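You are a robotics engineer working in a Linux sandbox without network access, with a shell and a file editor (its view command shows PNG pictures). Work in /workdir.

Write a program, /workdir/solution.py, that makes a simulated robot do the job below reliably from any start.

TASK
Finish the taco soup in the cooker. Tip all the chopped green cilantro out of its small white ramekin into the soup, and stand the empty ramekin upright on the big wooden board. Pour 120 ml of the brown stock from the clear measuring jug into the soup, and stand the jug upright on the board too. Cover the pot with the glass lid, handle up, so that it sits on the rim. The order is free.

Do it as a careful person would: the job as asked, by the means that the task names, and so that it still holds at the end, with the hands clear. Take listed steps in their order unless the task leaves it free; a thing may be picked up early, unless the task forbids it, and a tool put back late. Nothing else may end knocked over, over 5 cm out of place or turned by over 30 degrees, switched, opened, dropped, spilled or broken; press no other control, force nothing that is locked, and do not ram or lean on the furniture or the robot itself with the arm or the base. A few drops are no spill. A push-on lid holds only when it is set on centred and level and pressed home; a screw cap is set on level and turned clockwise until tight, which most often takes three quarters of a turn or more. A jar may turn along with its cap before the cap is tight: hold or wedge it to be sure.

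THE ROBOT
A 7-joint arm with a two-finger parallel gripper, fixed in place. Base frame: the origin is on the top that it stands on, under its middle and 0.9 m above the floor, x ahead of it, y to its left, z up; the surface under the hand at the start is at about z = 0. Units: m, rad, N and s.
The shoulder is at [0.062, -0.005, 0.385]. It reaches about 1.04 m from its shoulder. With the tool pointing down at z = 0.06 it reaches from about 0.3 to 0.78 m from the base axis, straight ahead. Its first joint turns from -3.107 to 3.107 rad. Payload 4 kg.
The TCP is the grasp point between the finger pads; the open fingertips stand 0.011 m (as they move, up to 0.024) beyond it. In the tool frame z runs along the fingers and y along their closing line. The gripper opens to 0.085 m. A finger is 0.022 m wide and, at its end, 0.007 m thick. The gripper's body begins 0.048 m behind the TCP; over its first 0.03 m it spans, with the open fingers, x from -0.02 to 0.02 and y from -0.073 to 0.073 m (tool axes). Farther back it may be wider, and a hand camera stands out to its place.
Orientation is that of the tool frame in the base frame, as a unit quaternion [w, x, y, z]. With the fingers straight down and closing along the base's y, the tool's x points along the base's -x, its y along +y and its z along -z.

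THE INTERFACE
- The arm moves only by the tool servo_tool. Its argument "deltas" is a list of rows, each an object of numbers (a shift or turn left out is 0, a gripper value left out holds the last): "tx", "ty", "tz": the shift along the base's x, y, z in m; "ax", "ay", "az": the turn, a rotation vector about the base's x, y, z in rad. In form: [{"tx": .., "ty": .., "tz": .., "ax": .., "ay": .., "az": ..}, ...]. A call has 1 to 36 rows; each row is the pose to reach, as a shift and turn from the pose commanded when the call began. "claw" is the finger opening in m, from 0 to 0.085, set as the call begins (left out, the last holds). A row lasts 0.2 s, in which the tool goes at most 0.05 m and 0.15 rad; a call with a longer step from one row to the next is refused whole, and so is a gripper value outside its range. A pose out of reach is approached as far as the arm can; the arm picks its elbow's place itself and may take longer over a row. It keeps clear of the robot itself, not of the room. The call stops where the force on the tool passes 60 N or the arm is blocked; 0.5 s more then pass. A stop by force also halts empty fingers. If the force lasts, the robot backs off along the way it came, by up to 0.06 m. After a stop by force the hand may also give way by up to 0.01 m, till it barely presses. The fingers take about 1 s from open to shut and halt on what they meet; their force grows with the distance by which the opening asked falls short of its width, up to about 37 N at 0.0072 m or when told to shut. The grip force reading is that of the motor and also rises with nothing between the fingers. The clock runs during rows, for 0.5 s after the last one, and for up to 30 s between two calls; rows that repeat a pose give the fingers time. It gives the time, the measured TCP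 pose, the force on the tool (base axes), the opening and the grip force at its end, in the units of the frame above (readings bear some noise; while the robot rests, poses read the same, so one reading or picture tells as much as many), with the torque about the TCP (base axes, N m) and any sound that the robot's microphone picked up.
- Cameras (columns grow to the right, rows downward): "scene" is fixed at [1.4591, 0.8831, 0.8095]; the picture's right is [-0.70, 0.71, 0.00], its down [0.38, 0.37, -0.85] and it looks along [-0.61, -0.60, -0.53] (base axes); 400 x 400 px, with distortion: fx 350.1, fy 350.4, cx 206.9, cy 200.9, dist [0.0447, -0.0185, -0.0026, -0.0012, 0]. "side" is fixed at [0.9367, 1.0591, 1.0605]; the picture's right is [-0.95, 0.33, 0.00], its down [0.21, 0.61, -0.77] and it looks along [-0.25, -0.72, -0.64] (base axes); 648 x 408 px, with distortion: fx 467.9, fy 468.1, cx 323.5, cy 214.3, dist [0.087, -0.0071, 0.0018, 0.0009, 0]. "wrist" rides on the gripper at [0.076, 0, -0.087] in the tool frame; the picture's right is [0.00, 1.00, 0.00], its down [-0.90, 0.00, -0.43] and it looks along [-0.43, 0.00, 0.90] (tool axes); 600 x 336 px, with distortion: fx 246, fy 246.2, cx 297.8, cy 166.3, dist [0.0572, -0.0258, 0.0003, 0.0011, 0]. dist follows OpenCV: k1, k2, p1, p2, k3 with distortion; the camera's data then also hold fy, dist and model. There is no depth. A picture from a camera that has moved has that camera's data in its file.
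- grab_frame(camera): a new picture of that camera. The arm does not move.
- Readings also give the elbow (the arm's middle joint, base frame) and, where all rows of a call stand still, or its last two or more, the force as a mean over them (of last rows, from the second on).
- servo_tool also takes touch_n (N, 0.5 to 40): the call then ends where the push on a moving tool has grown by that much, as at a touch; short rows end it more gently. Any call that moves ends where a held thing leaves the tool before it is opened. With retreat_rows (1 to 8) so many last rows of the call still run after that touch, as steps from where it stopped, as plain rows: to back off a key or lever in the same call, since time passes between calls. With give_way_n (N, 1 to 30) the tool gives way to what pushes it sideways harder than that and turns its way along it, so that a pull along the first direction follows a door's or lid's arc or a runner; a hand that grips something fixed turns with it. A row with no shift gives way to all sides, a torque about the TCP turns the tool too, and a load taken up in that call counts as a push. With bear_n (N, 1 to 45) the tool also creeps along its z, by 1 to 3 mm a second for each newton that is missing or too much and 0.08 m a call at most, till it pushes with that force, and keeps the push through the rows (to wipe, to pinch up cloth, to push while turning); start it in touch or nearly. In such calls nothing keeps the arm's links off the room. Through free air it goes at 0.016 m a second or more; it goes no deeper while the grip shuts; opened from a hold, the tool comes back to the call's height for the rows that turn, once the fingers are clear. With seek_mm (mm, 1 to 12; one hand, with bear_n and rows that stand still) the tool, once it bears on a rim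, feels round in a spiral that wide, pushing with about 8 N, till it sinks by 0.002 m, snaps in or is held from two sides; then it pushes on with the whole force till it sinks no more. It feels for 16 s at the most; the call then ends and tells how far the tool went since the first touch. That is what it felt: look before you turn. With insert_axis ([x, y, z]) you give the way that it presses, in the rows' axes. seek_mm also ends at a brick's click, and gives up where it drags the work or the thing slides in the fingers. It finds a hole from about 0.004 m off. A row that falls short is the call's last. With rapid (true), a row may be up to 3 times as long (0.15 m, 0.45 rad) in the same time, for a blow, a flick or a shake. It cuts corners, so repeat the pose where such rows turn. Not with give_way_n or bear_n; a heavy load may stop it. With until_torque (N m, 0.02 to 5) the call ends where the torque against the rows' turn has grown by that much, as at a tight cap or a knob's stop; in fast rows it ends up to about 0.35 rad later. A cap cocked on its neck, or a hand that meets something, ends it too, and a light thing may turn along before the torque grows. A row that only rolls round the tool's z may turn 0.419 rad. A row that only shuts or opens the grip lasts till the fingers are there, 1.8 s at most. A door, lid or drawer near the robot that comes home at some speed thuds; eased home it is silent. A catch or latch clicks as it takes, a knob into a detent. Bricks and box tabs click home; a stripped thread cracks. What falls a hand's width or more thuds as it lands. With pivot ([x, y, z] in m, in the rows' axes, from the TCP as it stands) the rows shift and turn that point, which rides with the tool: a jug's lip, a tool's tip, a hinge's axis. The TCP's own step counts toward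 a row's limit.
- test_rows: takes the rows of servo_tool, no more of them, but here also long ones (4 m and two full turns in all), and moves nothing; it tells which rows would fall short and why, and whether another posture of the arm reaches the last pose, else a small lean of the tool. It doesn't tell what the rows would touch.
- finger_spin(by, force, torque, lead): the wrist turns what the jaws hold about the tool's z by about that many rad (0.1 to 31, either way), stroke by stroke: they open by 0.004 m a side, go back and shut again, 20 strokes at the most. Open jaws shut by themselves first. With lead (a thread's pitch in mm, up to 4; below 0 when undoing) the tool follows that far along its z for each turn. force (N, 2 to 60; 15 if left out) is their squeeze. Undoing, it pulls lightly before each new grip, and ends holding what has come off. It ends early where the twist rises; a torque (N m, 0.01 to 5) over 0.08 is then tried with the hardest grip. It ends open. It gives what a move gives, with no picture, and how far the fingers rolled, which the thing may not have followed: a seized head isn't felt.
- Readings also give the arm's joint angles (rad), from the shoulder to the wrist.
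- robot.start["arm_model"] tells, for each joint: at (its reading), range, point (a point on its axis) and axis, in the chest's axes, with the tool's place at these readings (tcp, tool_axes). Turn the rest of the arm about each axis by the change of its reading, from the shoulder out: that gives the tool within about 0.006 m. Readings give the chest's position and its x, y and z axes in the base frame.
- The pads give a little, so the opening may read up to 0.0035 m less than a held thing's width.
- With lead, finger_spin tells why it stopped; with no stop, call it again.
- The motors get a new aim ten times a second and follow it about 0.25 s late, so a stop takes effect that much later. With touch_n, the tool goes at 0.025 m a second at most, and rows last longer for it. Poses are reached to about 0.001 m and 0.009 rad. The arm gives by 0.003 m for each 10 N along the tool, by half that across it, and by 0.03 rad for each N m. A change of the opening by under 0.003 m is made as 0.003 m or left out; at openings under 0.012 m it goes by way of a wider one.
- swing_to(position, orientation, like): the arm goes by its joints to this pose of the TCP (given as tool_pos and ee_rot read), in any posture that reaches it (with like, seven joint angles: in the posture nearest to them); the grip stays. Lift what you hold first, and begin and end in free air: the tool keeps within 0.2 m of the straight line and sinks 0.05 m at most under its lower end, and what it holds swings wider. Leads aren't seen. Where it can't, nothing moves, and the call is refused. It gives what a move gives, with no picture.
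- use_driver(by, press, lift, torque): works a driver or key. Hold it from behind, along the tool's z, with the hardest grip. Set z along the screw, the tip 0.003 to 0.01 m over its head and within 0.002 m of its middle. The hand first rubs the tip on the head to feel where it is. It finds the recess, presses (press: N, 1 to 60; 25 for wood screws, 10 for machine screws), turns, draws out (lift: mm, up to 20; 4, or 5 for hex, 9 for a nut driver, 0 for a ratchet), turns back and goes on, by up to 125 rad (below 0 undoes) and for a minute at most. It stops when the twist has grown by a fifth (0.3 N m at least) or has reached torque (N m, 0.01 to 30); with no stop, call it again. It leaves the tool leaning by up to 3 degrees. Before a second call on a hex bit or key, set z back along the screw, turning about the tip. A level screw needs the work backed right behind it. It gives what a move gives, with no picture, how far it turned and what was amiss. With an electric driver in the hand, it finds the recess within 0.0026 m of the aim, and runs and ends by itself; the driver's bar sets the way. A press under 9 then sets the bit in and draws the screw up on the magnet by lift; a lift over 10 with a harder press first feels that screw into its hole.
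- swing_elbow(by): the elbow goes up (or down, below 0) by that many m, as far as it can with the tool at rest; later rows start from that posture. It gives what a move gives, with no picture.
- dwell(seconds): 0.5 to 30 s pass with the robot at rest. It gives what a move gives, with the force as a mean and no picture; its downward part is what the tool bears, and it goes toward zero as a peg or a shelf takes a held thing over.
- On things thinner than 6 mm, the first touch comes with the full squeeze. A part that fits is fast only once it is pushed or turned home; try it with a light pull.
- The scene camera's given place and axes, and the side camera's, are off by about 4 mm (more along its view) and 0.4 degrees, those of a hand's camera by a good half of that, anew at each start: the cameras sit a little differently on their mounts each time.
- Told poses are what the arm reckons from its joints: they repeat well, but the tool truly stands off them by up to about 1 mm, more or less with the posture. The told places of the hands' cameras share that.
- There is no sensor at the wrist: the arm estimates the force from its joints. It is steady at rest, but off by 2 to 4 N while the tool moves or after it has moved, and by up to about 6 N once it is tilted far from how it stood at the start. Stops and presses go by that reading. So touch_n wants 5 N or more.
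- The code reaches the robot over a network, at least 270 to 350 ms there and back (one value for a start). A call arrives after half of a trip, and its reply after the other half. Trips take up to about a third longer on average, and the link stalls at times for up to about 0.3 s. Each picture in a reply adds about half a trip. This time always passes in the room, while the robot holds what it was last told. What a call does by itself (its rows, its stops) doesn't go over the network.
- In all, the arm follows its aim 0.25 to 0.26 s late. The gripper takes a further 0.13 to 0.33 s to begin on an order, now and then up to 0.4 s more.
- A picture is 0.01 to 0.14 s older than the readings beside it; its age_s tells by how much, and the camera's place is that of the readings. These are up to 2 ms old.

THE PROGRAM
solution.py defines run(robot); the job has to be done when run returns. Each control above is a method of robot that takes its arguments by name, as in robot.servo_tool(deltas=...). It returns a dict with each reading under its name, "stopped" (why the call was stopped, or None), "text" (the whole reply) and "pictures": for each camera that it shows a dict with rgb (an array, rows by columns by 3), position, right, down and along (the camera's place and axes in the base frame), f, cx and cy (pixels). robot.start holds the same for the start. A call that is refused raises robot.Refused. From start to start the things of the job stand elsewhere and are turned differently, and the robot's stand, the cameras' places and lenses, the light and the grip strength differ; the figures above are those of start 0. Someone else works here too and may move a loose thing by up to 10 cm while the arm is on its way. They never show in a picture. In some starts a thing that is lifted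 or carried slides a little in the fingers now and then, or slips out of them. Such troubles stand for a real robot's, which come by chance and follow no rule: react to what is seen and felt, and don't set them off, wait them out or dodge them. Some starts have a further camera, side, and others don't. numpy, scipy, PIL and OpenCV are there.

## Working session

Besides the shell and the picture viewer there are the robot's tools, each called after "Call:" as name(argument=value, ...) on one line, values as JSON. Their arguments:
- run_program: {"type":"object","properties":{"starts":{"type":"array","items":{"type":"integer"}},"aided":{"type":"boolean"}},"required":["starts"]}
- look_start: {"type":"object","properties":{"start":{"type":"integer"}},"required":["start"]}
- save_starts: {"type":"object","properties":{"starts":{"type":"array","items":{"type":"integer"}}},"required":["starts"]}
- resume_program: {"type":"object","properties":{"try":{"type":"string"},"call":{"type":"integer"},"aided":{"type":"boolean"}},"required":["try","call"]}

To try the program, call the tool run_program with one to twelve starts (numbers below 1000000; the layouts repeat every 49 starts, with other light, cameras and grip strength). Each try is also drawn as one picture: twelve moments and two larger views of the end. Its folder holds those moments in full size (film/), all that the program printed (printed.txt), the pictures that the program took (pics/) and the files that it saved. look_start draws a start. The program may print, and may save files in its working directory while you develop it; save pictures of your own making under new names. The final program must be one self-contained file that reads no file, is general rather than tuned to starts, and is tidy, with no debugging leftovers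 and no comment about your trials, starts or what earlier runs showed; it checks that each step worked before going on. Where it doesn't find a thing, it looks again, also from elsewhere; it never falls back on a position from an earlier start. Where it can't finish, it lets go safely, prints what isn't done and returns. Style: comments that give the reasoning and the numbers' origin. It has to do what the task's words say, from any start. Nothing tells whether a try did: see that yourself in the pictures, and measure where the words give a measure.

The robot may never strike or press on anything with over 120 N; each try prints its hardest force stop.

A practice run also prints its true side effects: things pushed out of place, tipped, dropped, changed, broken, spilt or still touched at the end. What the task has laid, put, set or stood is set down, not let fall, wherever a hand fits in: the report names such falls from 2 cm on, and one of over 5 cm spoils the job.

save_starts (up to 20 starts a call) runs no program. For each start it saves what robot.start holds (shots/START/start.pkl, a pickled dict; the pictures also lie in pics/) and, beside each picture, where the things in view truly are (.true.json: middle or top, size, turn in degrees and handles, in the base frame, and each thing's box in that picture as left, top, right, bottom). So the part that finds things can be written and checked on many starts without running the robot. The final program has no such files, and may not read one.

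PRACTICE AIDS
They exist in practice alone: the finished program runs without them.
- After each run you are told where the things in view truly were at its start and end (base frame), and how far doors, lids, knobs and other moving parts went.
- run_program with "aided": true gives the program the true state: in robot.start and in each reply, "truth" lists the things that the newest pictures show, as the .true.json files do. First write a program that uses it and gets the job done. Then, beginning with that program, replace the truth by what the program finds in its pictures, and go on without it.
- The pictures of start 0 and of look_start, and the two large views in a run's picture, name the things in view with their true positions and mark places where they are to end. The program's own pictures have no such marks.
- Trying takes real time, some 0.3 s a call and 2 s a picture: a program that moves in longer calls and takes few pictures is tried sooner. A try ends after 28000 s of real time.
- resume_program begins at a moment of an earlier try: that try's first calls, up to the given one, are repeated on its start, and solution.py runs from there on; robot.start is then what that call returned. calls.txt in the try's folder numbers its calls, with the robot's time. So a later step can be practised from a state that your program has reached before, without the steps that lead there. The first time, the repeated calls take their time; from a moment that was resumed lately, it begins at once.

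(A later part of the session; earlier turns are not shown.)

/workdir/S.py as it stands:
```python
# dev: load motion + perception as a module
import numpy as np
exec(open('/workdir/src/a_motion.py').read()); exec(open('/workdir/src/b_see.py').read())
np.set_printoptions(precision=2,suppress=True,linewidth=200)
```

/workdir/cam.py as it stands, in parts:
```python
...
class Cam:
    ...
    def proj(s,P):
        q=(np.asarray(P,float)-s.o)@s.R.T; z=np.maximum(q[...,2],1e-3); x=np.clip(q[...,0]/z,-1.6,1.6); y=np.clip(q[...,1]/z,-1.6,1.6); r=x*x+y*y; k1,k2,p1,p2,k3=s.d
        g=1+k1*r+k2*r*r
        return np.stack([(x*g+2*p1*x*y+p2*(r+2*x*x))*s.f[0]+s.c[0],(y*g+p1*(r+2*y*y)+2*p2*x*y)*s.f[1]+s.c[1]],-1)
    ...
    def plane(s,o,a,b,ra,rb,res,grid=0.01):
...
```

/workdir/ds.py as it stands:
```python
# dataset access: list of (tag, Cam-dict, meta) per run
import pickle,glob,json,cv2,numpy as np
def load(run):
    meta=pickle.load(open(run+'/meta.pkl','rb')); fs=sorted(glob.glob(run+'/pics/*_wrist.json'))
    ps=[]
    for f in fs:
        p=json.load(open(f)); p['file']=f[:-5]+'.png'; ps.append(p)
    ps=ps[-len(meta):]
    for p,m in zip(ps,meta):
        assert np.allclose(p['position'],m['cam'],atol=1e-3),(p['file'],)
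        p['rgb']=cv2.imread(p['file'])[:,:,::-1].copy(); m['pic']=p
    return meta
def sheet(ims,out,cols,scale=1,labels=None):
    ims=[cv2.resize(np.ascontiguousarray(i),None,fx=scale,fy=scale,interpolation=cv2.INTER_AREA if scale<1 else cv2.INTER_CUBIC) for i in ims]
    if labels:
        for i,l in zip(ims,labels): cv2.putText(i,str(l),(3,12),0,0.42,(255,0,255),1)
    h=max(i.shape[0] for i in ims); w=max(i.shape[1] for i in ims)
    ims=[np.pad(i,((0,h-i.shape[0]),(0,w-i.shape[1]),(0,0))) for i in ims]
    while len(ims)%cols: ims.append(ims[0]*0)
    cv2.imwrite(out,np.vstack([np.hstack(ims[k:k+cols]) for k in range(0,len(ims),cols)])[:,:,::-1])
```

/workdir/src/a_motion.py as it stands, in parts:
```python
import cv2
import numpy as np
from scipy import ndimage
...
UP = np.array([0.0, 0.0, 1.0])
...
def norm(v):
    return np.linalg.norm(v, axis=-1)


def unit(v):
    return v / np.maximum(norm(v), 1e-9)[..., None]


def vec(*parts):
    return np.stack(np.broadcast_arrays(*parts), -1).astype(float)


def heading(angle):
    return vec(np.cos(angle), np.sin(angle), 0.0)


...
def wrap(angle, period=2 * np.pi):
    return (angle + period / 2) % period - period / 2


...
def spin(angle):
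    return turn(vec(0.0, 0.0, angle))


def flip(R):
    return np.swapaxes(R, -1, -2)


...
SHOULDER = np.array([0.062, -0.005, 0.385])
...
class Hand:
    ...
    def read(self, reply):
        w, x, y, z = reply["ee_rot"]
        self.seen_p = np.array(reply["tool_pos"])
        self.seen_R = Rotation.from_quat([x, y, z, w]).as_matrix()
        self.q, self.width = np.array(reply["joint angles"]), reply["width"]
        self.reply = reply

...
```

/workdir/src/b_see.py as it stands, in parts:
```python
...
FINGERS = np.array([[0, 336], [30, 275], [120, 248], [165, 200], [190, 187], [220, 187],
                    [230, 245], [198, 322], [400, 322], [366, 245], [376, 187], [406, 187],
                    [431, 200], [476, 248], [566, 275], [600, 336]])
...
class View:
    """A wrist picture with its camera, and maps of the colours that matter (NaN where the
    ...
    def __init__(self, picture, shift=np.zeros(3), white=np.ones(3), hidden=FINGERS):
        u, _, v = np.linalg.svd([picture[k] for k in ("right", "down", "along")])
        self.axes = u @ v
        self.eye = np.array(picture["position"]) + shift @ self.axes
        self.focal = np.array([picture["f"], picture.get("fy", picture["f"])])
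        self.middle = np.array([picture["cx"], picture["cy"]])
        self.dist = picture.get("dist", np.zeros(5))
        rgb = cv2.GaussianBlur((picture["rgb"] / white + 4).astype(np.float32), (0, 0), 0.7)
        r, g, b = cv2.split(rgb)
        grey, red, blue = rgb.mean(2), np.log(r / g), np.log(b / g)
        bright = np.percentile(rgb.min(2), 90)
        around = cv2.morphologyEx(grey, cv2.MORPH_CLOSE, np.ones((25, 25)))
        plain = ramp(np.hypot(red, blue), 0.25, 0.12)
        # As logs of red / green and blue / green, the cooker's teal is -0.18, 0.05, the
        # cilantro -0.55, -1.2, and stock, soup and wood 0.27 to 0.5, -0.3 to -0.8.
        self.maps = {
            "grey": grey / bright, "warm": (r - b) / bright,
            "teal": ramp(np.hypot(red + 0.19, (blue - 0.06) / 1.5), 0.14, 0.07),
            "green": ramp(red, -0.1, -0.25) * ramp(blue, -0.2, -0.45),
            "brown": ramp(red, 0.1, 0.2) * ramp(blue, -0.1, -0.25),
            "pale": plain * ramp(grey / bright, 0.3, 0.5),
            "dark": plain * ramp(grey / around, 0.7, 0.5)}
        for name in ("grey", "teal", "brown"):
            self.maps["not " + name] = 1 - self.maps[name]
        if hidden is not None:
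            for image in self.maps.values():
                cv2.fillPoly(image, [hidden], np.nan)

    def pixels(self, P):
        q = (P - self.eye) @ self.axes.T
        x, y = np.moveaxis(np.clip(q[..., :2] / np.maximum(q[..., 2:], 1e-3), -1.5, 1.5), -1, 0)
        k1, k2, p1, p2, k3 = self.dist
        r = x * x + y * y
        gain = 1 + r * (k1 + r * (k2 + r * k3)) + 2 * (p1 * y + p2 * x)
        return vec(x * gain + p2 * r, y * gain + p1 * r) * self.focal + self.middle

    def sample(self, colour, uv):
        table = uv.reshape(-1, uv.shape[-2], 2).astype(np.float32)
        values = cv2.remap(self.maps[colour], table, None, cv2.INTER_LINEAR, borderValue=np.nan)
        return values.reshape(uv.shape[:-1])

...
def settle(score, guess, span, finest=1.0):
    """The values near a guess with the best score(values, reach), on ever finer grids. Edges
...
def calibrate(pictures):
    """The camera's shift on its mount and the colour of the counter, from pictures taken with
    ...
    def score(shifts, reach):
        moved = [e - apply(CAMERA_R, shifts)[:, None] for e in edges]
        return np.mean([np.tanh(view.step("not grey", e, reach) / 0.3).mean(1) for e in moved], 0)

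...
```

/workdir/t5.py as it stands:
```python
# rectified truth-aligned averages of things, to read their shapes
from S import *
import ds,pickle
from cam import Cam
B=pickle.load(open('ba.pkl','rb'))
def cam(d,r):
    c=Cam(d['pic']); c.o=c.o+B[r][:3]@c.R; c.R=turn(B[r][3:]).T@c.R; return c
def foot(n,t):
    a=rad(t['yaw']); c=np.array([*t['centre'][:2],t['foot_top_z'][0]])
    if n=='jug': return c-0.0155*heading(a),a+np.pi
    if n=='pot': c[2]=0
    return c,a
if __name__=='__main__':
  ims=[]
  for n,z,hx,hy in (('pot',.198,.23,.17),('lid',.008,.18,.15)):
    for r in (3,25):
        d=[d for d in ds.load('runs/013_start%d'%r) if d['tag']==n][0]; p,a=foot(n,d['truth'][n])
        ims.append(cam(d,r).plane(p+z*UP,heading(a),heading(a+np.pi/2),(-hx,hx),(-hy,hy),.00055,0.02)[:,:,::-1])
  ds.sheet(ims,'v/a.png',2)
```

View /workdir/v/a.png

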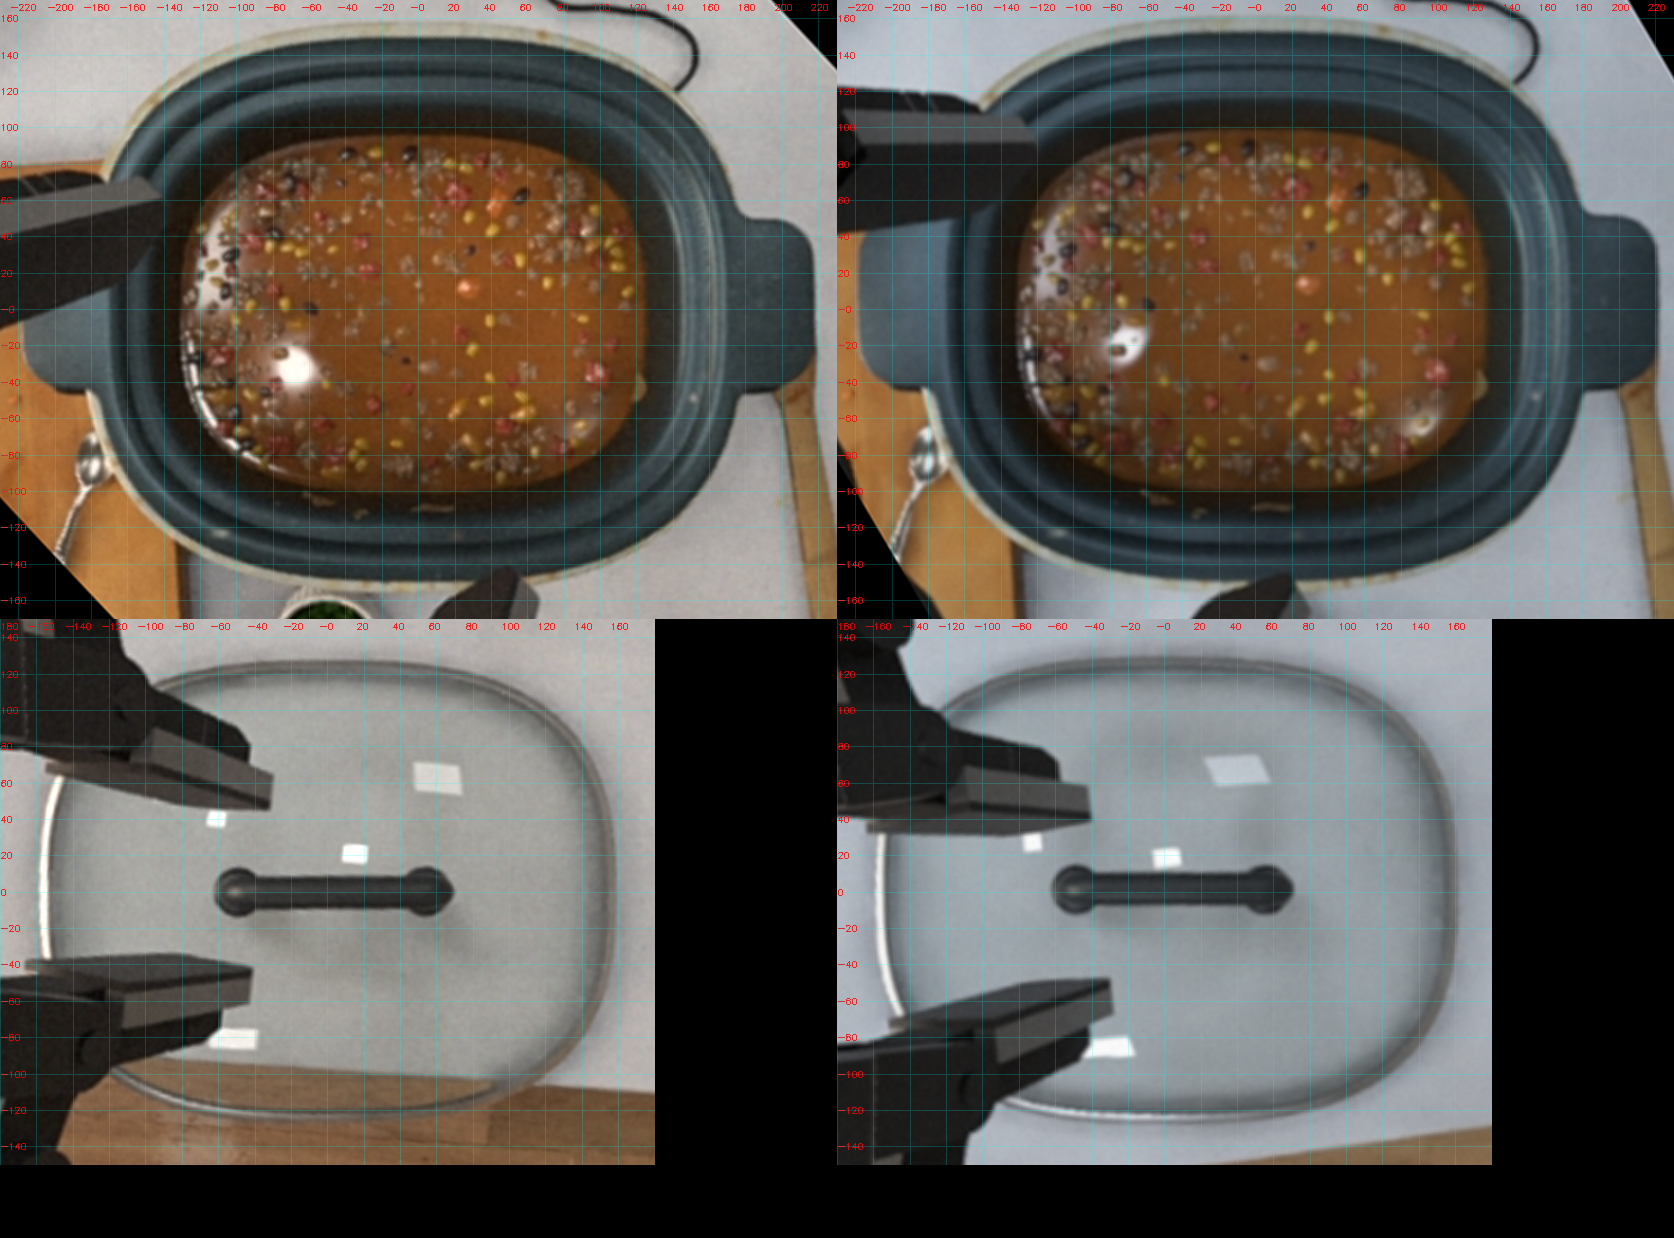

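```bash
cd /workdir && cat > t6.py <<'E'
from t5 import *
c=[]
for r in B:
    for i,d in enumerate(ds.load('runs/013_start%d'%r)):
        for n in ('lid','jug'):
            if d['truth'][n]['tilt']>0 or d['width']<0.02: continue
            p,a=foot(n,d['truth'][n]); k=cam(d,r); t=p+0.07*UP-(0.09*heading(a) if n=='jug' else 0); u=k.proj(t); v=k.o-t
            if 60<u[0]<540 and 50<u[1]<200: c.append((n,abs(v@heading(a+np.pi/2))/norm(v)**2,r,i,k,p,a))
c.sort(key=lambda x:-x[1]); ims=[]
for n,rx,rz in (('lid',(-.08,.08),(0,.1)),('jug',(-.125,.085),(-.01,.16))):
    for x in [x for x in c if x[0]==n][:3]:
        _,q,r,i,k,p,a=x; print(n,q,r,i)
        ims.append(k.plane(p,heading(a),UP,rx,rz,.00035,0.01)[:,:,::-1])
for r in (3,25,32):
    d=[d for d in ds.load('runs/013_start%d'%r) if d['tag']=='jug'][0]; p,a=foot('jug',d['truth']['jug'])
    ims.append(cam(d,r).plane(p+.143*UP,heading(a),heading(a+np.pi/2),(-.125,.085),(-.075,.075),.00035,0.01)[:,:,::-1])
ds.sheet(ims,'v/a.png',3)
E
python3 t6.py
```

```text
lid 3.692065097047648 32 29
lid 3.287698744530439 8 29
lid 2.4057404666108906 26 29
jug 2.6683759928802817 24 17
jug 2.4589391160815404 0 17
jug 2.4555916019491284 25 17
```

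View /workdir/v/a.png

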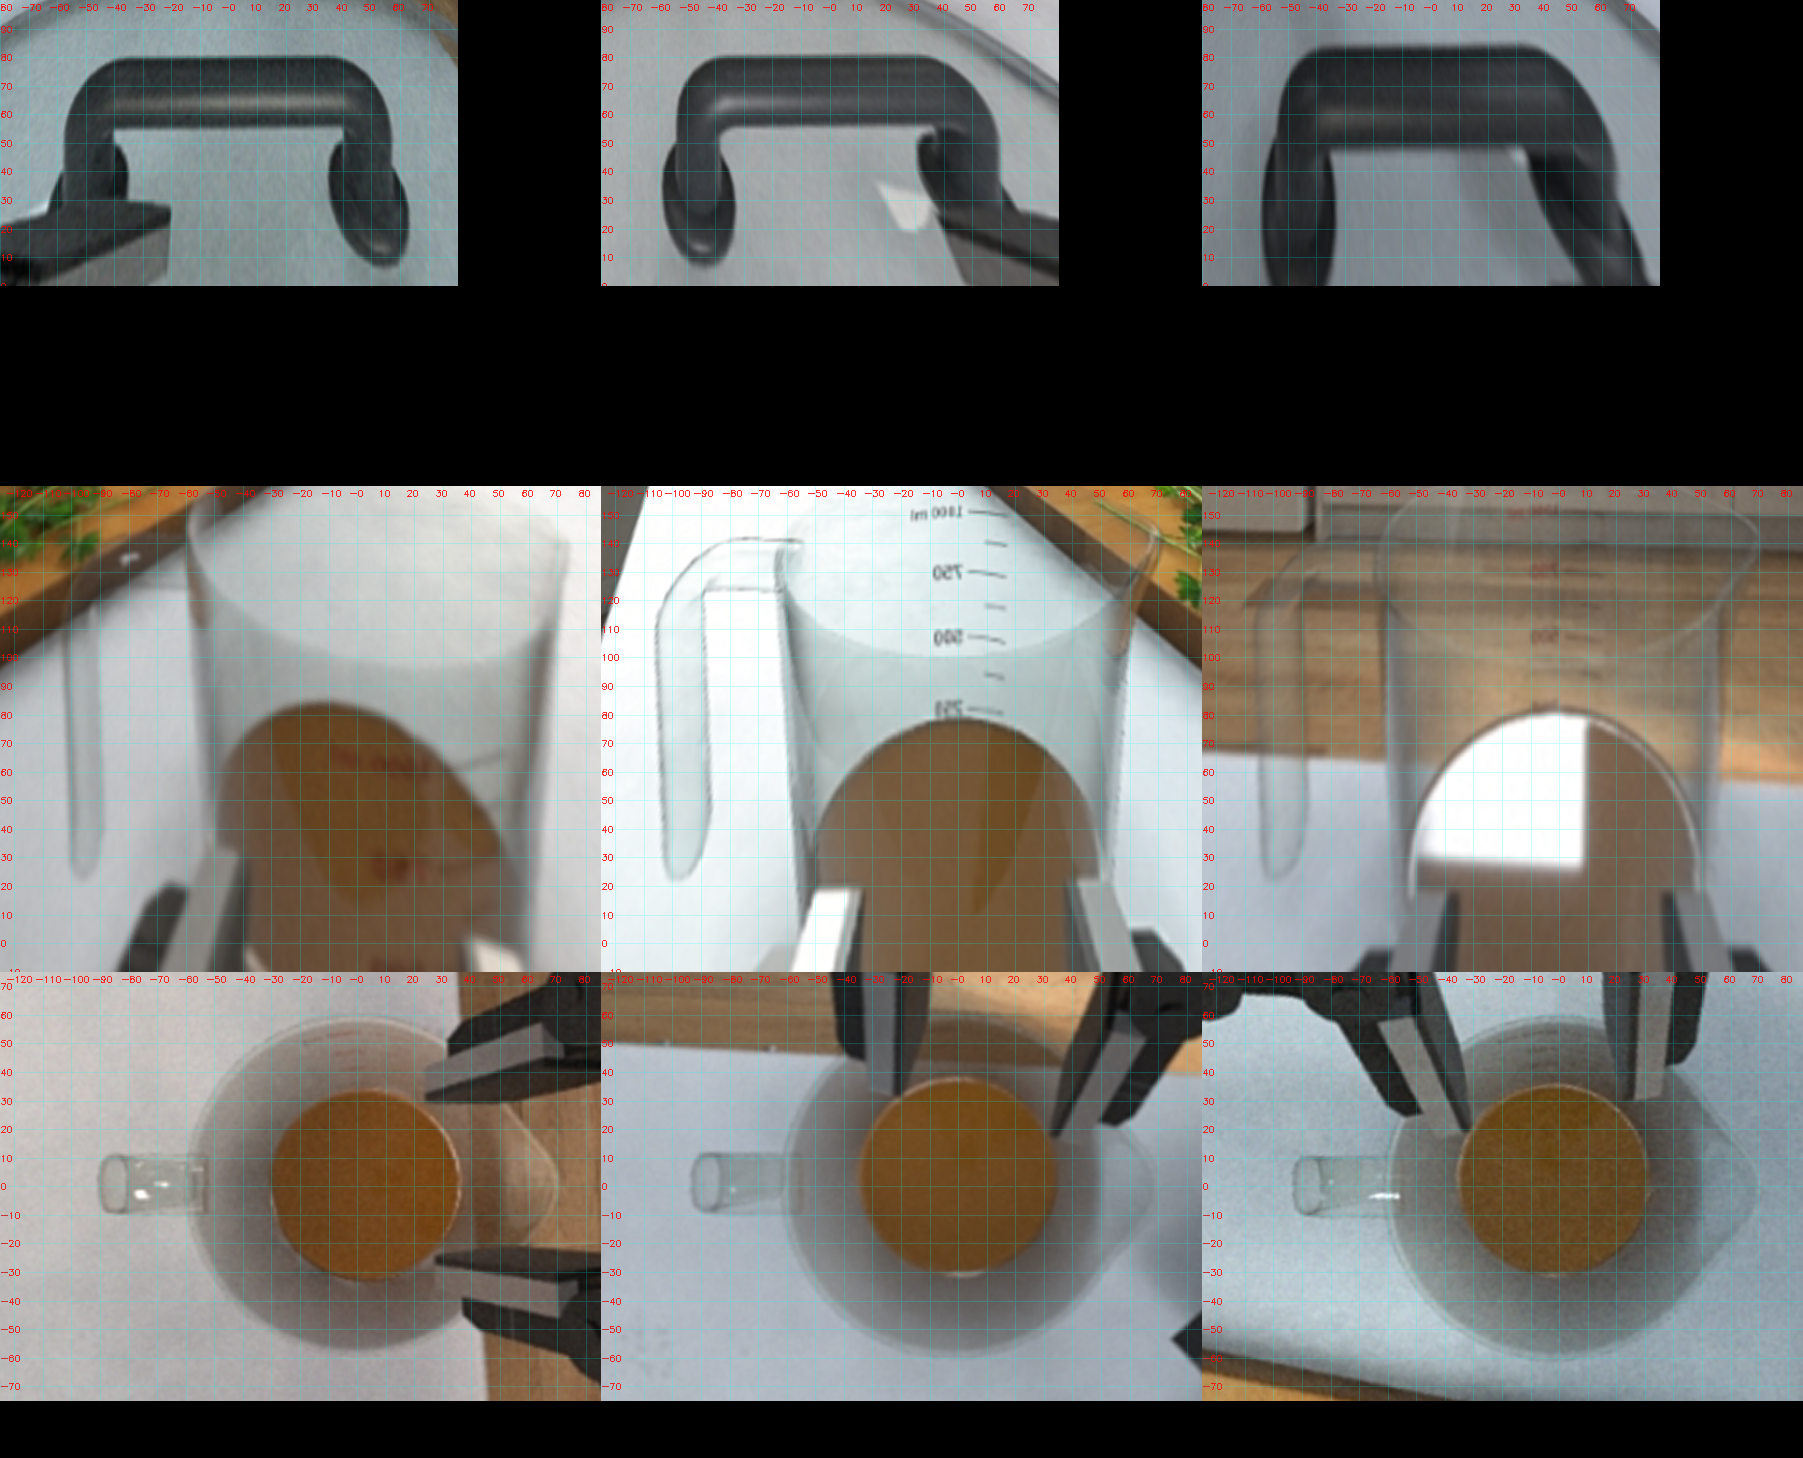

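```bash
cd /workdir && cat > t6.py <<'E'
from t5 import *
ims=[];lab=[]
for k in (0,1):
  for r in B:
    L=[d for d in ds.load('runs/013_start%d'%r) if d['tag']=='ramekin']; d=L[-k]; p,a=foot('ramekin',d['truth']['ramekin'])
    ims.append(cam(d,r).plane(p+.045*UP,heading(0),heading(np.pi/2),(-.06,.06),(-.06,.06),.00055,0)[:,:,::-1]); lab.append(r)
for k in (2,1):
  for r in B:
    L=[d for d in ds.load('runs/013_start%d'%r) if d['tag']=='jug']; d=L[-k]
    c=Cam(d['pic']); t=d['truth']['jug']; u=c.proj(np.array(t['centre'])).astype(int)
    ims.append(np.pad(d['pic']['rgb'],((120,120),(120,120),(0,0)))[u[1]+120-110:u[1]+120+108,u[0]+11:u[0]+229]); lab.append(r)
for r in B:
    d=ds.load('runs/013_start%d'%r)[-1]; p,a=foot('pot',d['truth']['pot'])
    ims.append(cam(d,r).plane(p+.198*UP,heading(a),heading(a+np.pi/2),(-.2,.2),(-.2,.2),.4/218,0)[:,:,::-1]); lab.append(r); print(r,d['tag'],d['truth']['lid']['centre'],d['truth']['lid']['yaw'],d['truth']['lid']['foot_top_z'],d['truth']['pot']['centre'],d['truth']['pot']['yaw'],d['truth']['pot']['handles'])
ds.sheet(ims,'v/a.png',8,1,lab)
E
python3 t6.py
```

```text
0 lid [0.051, 0.385, 0.04] 1.0 [0.0, 0.081] [0.55, -0.15, 0.14] 180.0 [[0.753, -0.154, 0.198], [0.347, -0.154, 0.198]]
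3 lid [0.6, 0.501, 0.233] 0.0 [0.192, 0.273] [0.6, 0.5, 0.14] 0.0 [[0.397, 0.504, 0.198], [0.803, 0.504, 0.198]]
8 lid [0.6, 0.502, 0.233] 180.0 [0.192, 0.274] [0.6, 0.5, 0.14] 0.0 [[0.397, 0.504, 0.198], [0.803, 0.504, 0.198]]
24 lid [0.559, 0.076, 0.131] 0.0 [-0.002, 0.265] [0.55, -0.15, 0.14] -180.0 [[0.753, -0.154, 0.198], [0.347, -0.154, 0.198]]
25 lid [0.715, -0.012, 0.237] -44.0 [0.188, 0.286] [0.707, 0.0, 0.14] -45.0 [[0.566, 0.146, 0.198], [0.853, -0.141, 0.198]]
26 lid [0.507, -0.599, 0.237] 89.0 [0.191, 0.282] [0.5, -0.6, 0.14] -90.0 [[0.503, -0.397, 0.198], [0.503, -0.803, 0.198]]
32 lid [0.699, 0.505, 0.236] 1.0 [0.191, 0.282] [0.7, 0.5, 0.14] 0.0 [[0.497, 0.504, 0.198], [0.903, 0.504, 0.198]]
41 lid [0.551, -0.151, 0.233] 180.0 [0.192, 0.274] [0.55, -0.15, 0.14] 180.0 [[0.753, -0.154, 0.198], [0.347, -0.154, 0.198]]
```

View /workdir/v/a.png

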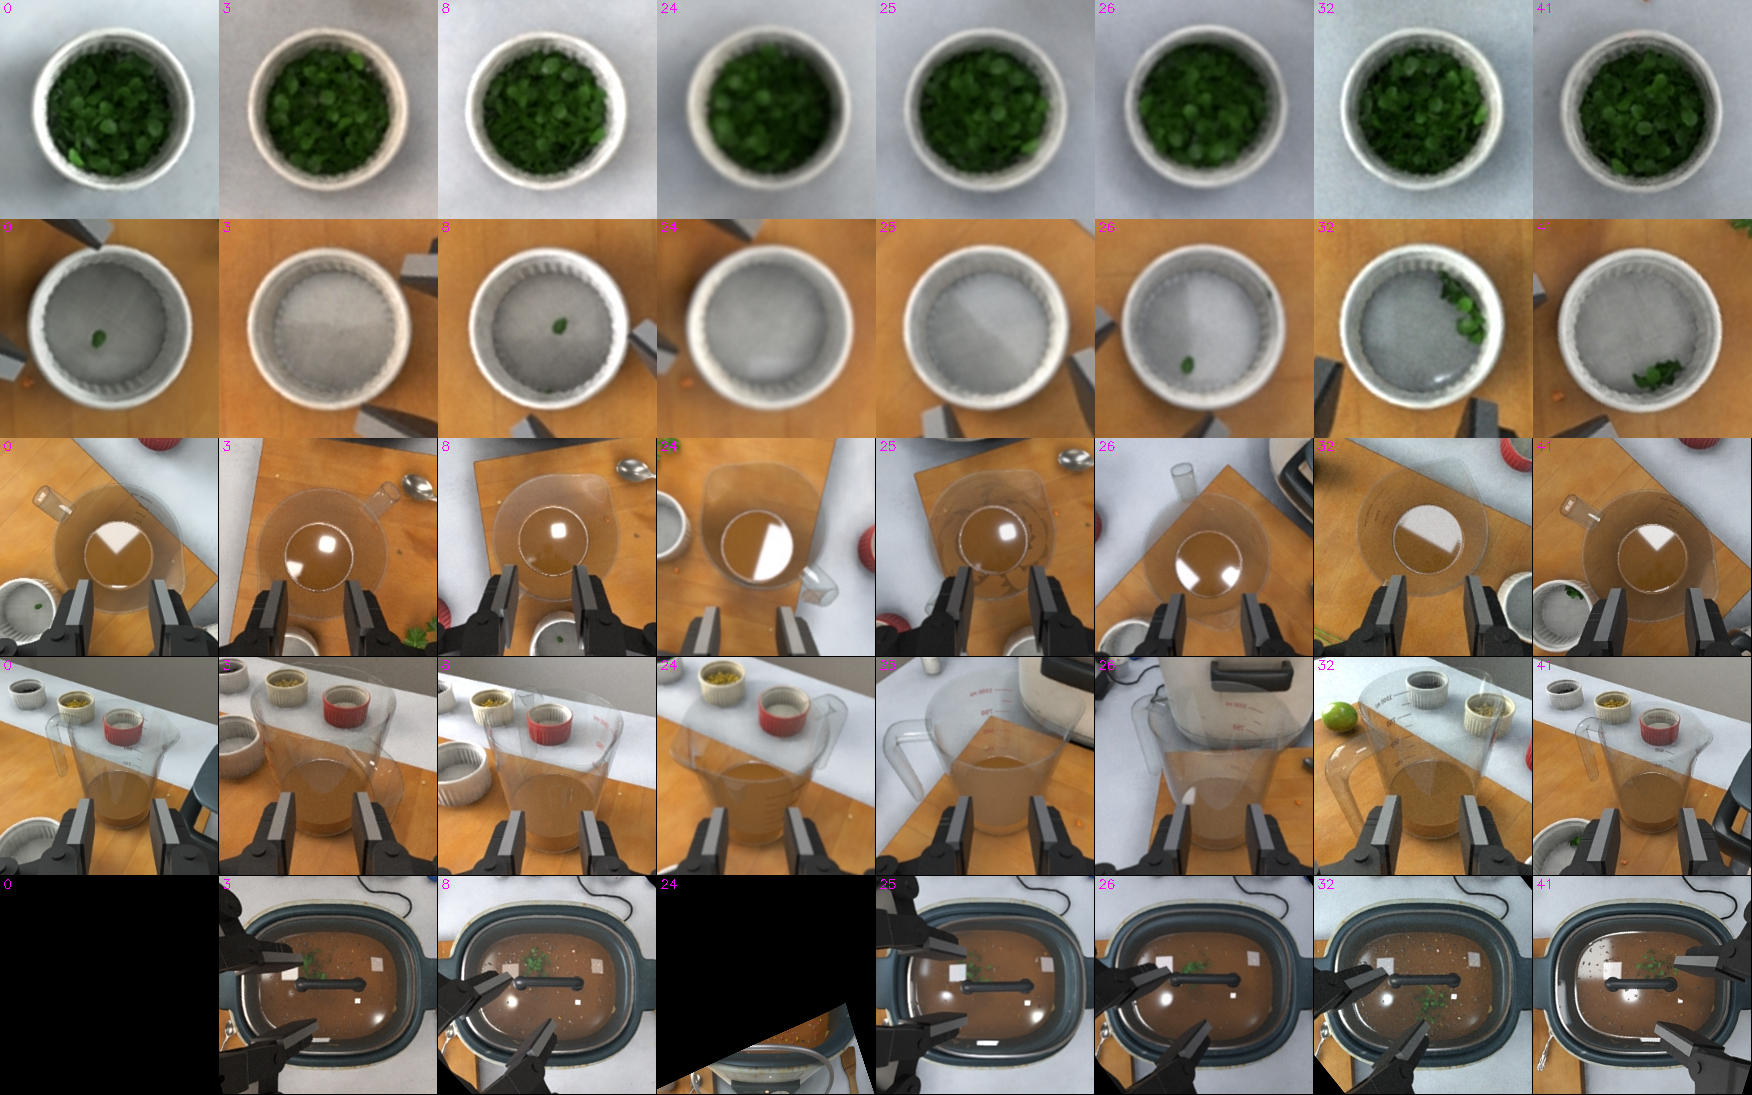

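```bash
cd /workdir && python3 - <<'E'
s=open('src/b_see.py').read()
s=s.replace('''"grey": grey / bright, "warm": (r - b) / bright,''','''"grey": grey / bright, "not red": -r / bright, "warm": (r - b) / bright,''')
s=s.replace('''for name in ("grey", "teal", "brown"):''','''for name in ("teal", "brown", "green", "dark"):''')
s=s.replace('view.step("not grey", e, reach)','view.step("not red", e, reach)')
s+='''

# -------------------------------------------------------------------- things
# Sizes were measured in the wrist camera's pictures. A thing's foot is the point under its
# middle; its yaw is that of its long side, or of the jug's spout.

Thing = namedtuple("Thing", "foot yaw")
CELL = 0.005
BOARD_Z = 0.032
SEAT_Z = 0.193
LID_BAR_Z = 0.069
POT = (0.178, 0.1485, 2.7)      # the rim's half axes and its power as a superellipse
LID = (0.16, 0.1285, 3.0)
BOARD = (0.29, 0.2225, 60.0)


def oval(a, b, power, z=0.0, count=96):
    t = (np.arange(count) + 0.5) * 2 * np.pi / count
    r = (abs(np.cos(t)) ** power + abs(np.sin(t)) ** power) ** (-1 / power)
    return vec(a * r * np.cos(t), b * r * np.sin(t), z)


def circle(radius, z, count=64):
    return oval(radius, radius, 2, z, count)


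def band(a, b, power, inner, outer):
    """A test for the points between two scaled copies of a superellipse."""
    def within(x, y):
        size = (abs(x / a) ** power + abs(y / b) ** power) ** (1 / power)
        return (inner <= size) & (size < outer)
    return within


def ring(inner, outer):
    return band(1, 1, 2, inner, outer)


def through(count, *corners):
    """Evenly spaced points along a path of straight pieces."""
    corners = np.array(corners, float)
    way = np.r_[0, np.cumsum(norm(np.diff(corners, axis=0)))]
    return vec(*[np.interp(np.linspace(0, way[-1], count), way, c) for c in corners.T])


# How each thing looks from above: its reach, the yaws worth trying, and patches of
# (colour, height, shape) that must all be there.
PATTERNS = {
    "pot": (0.25, 18, [("teal", 0.2, band(*POT, 0.82, 0.98)), ("not teal", 0.2, band(*POT, 1.05, 1.2)),
                       ("brown", 0.135, band(*POT, 0, 0.5))]),
    "board": (0.42, 45, [("brown", BOARD_Z, band(*BOARD, 0.85, 0.98)), ("brown", BOARD_Z, band(*BOARD, 0, 0.85)),
                         ("not brown", BOARD_Z, band(*BOARD, 1.02, 1.15))]),
    "lid": (0.16, 24, [("dark", LID_BAR_Z, band(0.052, 0.007, 8, 0, 1)),
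                       ("not dark", LID_BAR_Z, band(0.075, 0.025, 4, 1, 1.4)),
                       ("pale", 0.02, band(*LID, 0.4, 0.8))]),
    "jug": (0.1, 1, [("brown", 0.035, ring(0, 0.03)), ("brown", 0.035, ring(0.03, 0.045)),
                     ("not brown", 0.035, ring(0.062, 0.085))]),
    "ramekin": (0.06, 1, [("green", 0.035, ring(0, 0.028)), ("not green", 0.046, ring(0.04, 0.05)),
                          ("pale", 0.046, ring(0.04, 0.05))])}


def overhead(views, colour, P):
    """The sum of a colour at points over the views, and how many views saw each point."""
    values = np.array([view.sample(colour, view.pixels(P)) for view in views])
    return np.nansum(values, 0), np.isfinite(values).sum(0).astype(np.float32)


def cells(middle, span):
    steps = CELL * np.arange(-round(span / CELL), round(span / CELL) + 1)
    return middle + vec(steps[:, None], steps, 0.0)


def find(name, views, middle, span, but=()):
    """The best match of a thing's pattern within span of a point on what it stands on, away
    from some places, and how well it matches (0 to 1)."""
    reach, turns, patches = PATTERNS[name]
    P, local = cells(middle, span + reach), cells(0.0, reach)
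    maps = [overhead(views, colour, P + z * UP) for colour, z, _ in patches]
    allowed = np.all([norm(P - middle) < span] + [norm(P - place) > 0.06 for place in but], 0)
    matches = []
    for yaw in np.arange(turns) * np.pi / turns:
        x, y, _ = np.moveaxis(local @ spin(yaw), -1, 0)
        match = allowed.astype(np.float32)
        for (total, seen), (_, _, shape) in zip(maps, patches):
            kernel = (shape(x, y) / shape(x, y).sum()).astype(np.float32)
            # A patch that is mostly out of sight counts for little.
            match *= cv2.filter2D(total, -1, kernel) / np.maximum(cv2.filter2D(seen, -1, kernel), 0.5)
        matches.append((Thing(P.reshape(-1, 3)[match.argmax()], yaw), float(match.max())))
    return max(matches, key=lambda m: m[1])


# Outlines are lists of edges. An edge has more of its colour on the left, seen from above, by
# about its contrast; one of a clear thing may be lighter or darker on either side, which a
# contrast below 0 stands for. With a radius, it is the right flank of a tube along its points.
Edge = namedtuple("Edge", "colour contrast points radius", defaults=[0.0])
EAR = through(16, [0.188, -0.047, 0.198], [0.205, -0.046, 0.198], [0.218, -0.032, 0.198],
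              [0.218, 0.032, 0.198], [0.205, 0.046, 0.198], [0.188, 0.047, 0.198])
LID_HANDLE = through(40, [-0.048, 0, 0.04], [-0.048, 0, 0.056], [-0.044, 0, 0.065], [-0.035, 0, LID_BAR_Z],
                     [0.035, 0, LID_BAR_Z], [0.044, 0, 0.065], [0.048, 0, 0.056], [0.048, 0, 0.04])
JUG_HANDLE = through(48, [-0.063, 0, 0.132], [-0.083, 0, 0.132], [-0.094, 0, 0.126], [-0.098, 0, 0.114],
                     [-0.097, 0, 0.04])
SPOUT = through(24, [0.0505, -0.032, 0.145], [0.069, -0.008, 0.145], [0.071, 0, 0.145], [0.069, 0.008, 0.145],
                [0.0505, 0.032, 0.145])
HALF_TURN = np.array([-1, -1, 1])
POT_SIDE = oval(*POT, 0.197)[8:40]
LID_FOOT = np.roll(circle(0.013, 0.032, 20), 8, 0)[:16] + [0.048, 0, 0]
OUTLINES = {
    "pot": [Edge("not red", 0.3, e * way) for e in (POT_SIDE, EAR) for way in (1, HALF_TURN)],
    "lid": [Edge("not red", 0.3, e * way, radius) for e, radius in ((LID_HANDLE, 0.008), (LID_FOOT, 0))
            for way in (1, HALF_TURN)],
    "ramekin": [Edge("grey", 0.2, circle(0.0445, 0.044)), Edge("grey", 0.2, circle(0.04, 0.045)[::-1])],
    "jug": [Edge("grey", -0.04, JUG_HANDLE, 0.009), Edge("grey", -0.04, JUG_HANDLE[::-1], 0.009),
            Edge("grey", -0.04, SPOUT), Edge("grey", -0.04, circle(0.0595, 0.145)[6:-6])]}


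def evidence(views, edges, feet, yaws, reach):
    """How well an outline shows (0 to 1) for each of some poses. Points count in runs of four,
    which evens out the grain, and no run counts for more than 1, however strong."""
    runs = []
    for view in views:
        for edge in edges:
            P = feet[:, None] + edge.points @ flip(spin(yaws))
            if edge.radius:
                P = P + edge.radius * unit(np.cross(np.gradient(P, axis=1), view.eye - P))
            step = view.step(edge.colour, P, reach).reshape(len(P), -1, 4).mean(2)
            runs.append(np.tanh(abs(step / edge.contrast) if edge.contrast < 0 else step / edge.contrast))
    return np.hstack(runs).mean(1)


def fit(name, views, thing, span=(0.008, 0.008, 0.08)):
    """A thing's pose, refined by its outline, and how well that shows."""
    def score(tries, reach):
        return evidence(views, OUTLINES[name], tries * [1, 1, 0] + thing.foot * UP, tries[:, 2], reach)

    (x, y, yaw), shown = settle(score, [*thing.foot[:2], thing.yaw], np.array(span))
    return Thing(np.array([x, y, thing.foot[2]]), yaw), shown
'''
open('src/b_see.py','w').write(s)
a=open('src/a_motion.py').read()
a=a.replace("import cv2\n","from collections import namedtuple\n\nimport cv2\n",1)
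open('src/a_motion.py','w').write(a)
E
cat > t7.py <<'E'
from t5 import *
import time
for r in B:
    L=ds.load('runs/013_start%d'%r); sh,w=calibrate([d['pic'] for d in L[:4]]); V=[View(d['pic'],sh,w) for d in L[:4]]
    out=[]; t0=time.time()
    for n in PATTERNS:
        t,m=find(n,V,SHOULDER*[1,1,0],1.1); p,a=foot(n,L[3]['truth'][n]); t2,m2=find(n,V,SHOULDER*[1,1,0],1.1,[t.foot]) if n in('jug','lid','ramekin') else (t,0)
        out.append('%s %.2f/%.2f e%3.0f %3.0f'%(n[:3],m,m2,norm(t.foot-p)*1000,np.degrees(wrap(t.yaw-a,np.pi)) if PATTERNS[n][1]>1 else 0))
    print(r,' | '.join(out),'%.1fs'%(time.time()-t0))
    out=[]
    for d in L[4:]:
        n=d['tag'].split()[-1]
        if n in('pot','lid','ramekin') and d['tag'] in(n,'last '+n) and d['truth'][n]['tilt']<5:
            v=[View(d['pic'],sh,w,FINGERS if d['width']>.08 else np.array([[245,178],[352,178],[400,235],[560,336],[40,336],[195,235]]))]; p,a=foot(n,d['truth'][n])
            if n=='lid' and p[2]>.1: p[2]=SEAT_Z
            t,m=fit(n,v,Thing(p+[.005,-.004,0],a+.05)); e=(t.foot-p)@spin(a)*1000
            out.append('%s %.2f %4.1f %4.1f %4.1f'%(d['tag'][:6],m,e[0],e[1],np.degrees(t.yaw-a) if n!='ramekin' else 0))
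    print('    ',' | '.join(out))
E
python3 t7.py
```

```text
0 pot 0.77/0.00 e  2   0 | boa 0.63/0.00 e1429  89 | lid 0.93/0.43 e 12  -1 | jug 0.85/0.64 e  6   0 | ram 0.97/0.04 e  2   0 8.4s
     pot 0.36 -3.2  2.0 -0.1 | rameki 0.81 -1.1 -3.3  0.0 | last r 0.18 -1.4  0.1  0.0 | rameki 0.58 -3.4 -1.5  0.0 | lid 0.46 -2.9  0.4 -1.0 | lid 0.46 -2.3  0.3 -1.1 | lid 0.46 -3.4  0.1 -0.7
3 pot 0.71/0.00 e  8   0 | boa 0.78/0.00 e  2   1 | lid 0.83/0.51 e  3   3 | jug 0.67/0.63 e  6   0 | ram 0.99/0.06 e  2   0 8.3s
     pot 0.38  0.5  4.2  0.4 | rameki 0.80 -2.0  0.7  0.0 | last r 0.21 -2.3  1.0  0.0 | rameki 0.53 -2.3  1.0  0.0 | lid 0.41  3.8  1.0  0.8 | last l 0.27  7.8  1.2  2.0 | lid 0.30  2.5  0.5  1.1
8 pot 0.72/0.00 e  8   0 | boa 0.76/0.00 e  2   1 | lid 0.70/0.60 e  4   1 | jug 0.78/0.63 e  9   0 | ram 0.98/0.07 e  2   0 8.1s
     pot 0.36 -4.6  2.3  2.4 | rameki 0.75  0.4 -1.6  0.0 | last r 0.15 -0.5 -1.3  0.0 | rameki 0.52 -1.6 -0.2  0.0 | lid 0.53 -0.5  0.7 -0.2 | last l 0.36 -0.6 -0.7 -0.2 | lid 0.28 -1.5 -0.4  0.3
24 pot 0.76/0.00 e  2   0 | boa 0.64/0.00 e1429  89 | lid 0.89/0.50 e  5  -2 | jug 0.85/0.66 e  4   0 | ram 0.98/0.03 e  2   0 8.6s
     pot 0.37 -3.5  0.2  0.1 | rameki 0.63  1.9  1.2  0.0 | last r 0.12  0.9 -0.1  0.0 | rameki 0.49  2.8 -2.0  0.0 | lid 0.39 -4.2 -0.4 -0.1 | last l 0.32 -0.3  0.2  0.1
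25 pot 0.72/0.00 e  0  -5 | boa 0.77/0.00 e  4   2 | lid 0.89/0.56 e  2   1 | jug 0.63/0.60 e  7   0 | ram 1.00/0.04 e  2   0 8.6s
     pot 0.38  2.6  4.5  0.5 | rameki 0.70 -0.5 -0.2  0.0 | last r 0.14 -0.6 -1.1  0.0 | rameki 0.52 -1.6 -1.2  0.0 | lid 0.41  4.6  1.2  0.2 | last l 0.25  6.4  0.6 -1.3 | lid 0.31  6.9  1.1 -0.3
26 pot 0.73/0.00 e 10   0 | boa 0.83/0.00 e  3  -1 | lid 0.85/0.51 e  6   1 | jug 0.82/0.60 e 11   0 | ram 0.95/0.07 e  5   0 8.6s
     pot 0.48  0.1  1.8  0.3 | rameki 0.75  2.2 -1.8  0.0 | last r 0.18  1.8 -2.9  0.0 | rameki 0.51  0.2 -3.1  0.0 | lid 0.40 -1.0  0.0 -0.8 | last l 0.29  0.9  0.7  0.9 | lid 0.28 -0.9 -0.3  1.6
32 pot 0.64/0.00 e  8   0 | boa 0.84/0.00 e  7   1 | lid 0.69/0.58 e  5   1 | jug 0.66/0.62 e898   0 | ram 0.88/0.07 e  8   0 8.6s
     pot 0.35 -1.4  6.7 -1.0 | rameki 0.81 -0.8 -3.6  0.0 | last r 0.15 -1.2 -0.2  0.0 | rameki 0.51 -3.7 -3.2  0.0 | lid 0.51 -3.7 -0.5  0.8 | last l 0.35  0.7  0.5  1.5 | lid 0.30  1.5  1.9  1.0
41 pot 0.77/0.00 e  2   0 | boa 0.64/0.00 e1436  89 | lid 0.86/0.52 e  4  -3 | jug 0.85/0.64 e  4   0 | ram 0.94/0.04 e  1   0 8.9s
     pot 0.39 -1.4  2.8  0.1 | rameki 0.67  0.5  0.2  0.0 | last r 0.14 -1.6  2.2  0.0 | rameki 0.54 -0.7 -0.3  0.0 | lid 0.41  5.7  1.1 -1.4 | last l 0.34  0.9  0.6 -0.3 | lid 0.39 -3.0  0.2 -0.8
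```

```bash
cd /workdir && cat > viz.py <<'E'
from t5 import *
def draw(d,v,edges,t,k=2,col=(255,0,255),im=None):
    if im is None: im=cv2.resize(d['pic']['rgb'],None,fx=k,fy=k,interpolation=cv2.INTER_CUBIC)
    for e in edges:
        P=t.foot+e.points@spin(t.yaw).T
        if e.radius: P=P+e.radius*unit(np.cross(np.gradient(P,axis=0),v.eye-P))
        for u in v.pixels(P): cv2.circle(im,tuple(np.round((u+.5)*k-.5).astype(int).tolist()),1,col,-1)
    return im
def crop(im,v,P,k,h):
    u=((v.pixels(P)+.5)*k).astype(int); return np.pad(im,((h,h),(h,h),(0,0)))[max(u[1],0):u[1]+2*h,max(u[0],0):u[0]+2*h]
E
cat > t8.py <<'E'
from viz import *
ims=[]
for r in (32,3):
    L=ds.load('runs/013_start%d'%r); sh,w=calibrate([d['pic'] for d in L[:4]])
    for n,k,z in (('pot',2,.2),('lid',6,.05)):
        d=[d for d in L if d['tag']==n][0]; v=View(d['pic'],sh,w); p,a=foot(n,d['truth'][n]); t,m=fit(n,[v],Thing(p,a))
        im=draw(d,v,OUTLINES[n],Thing(p,a),k,(0,255,0)); ims.append(crop(draw(d,v,OUTLINES[n],t,k,im=im),v,p+z*UP,k,330))
    V=[View(d['pic'],sh,w) for d in L[:4]]; p,a=foot('jug',L[3]['truth']['jug']); t,m=find('jug',V,SHOULDER*[1,1,0],1.1,[p]); print(t,p)
ds.sheet(ims,'v/a.png',2)
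E
python3 t8.py
```

```text
Thing(foot=array([-0.428,  0.57 ,  0.   ]), yaw=np.float64(0.0)) [0.297 0.04  0.   ]
Thing(foot=array([-0.063,  0.56 ,  0.   ]), yaw=np.float64(0.0)) [ 0.3279 -0.0795  0.    ]
```

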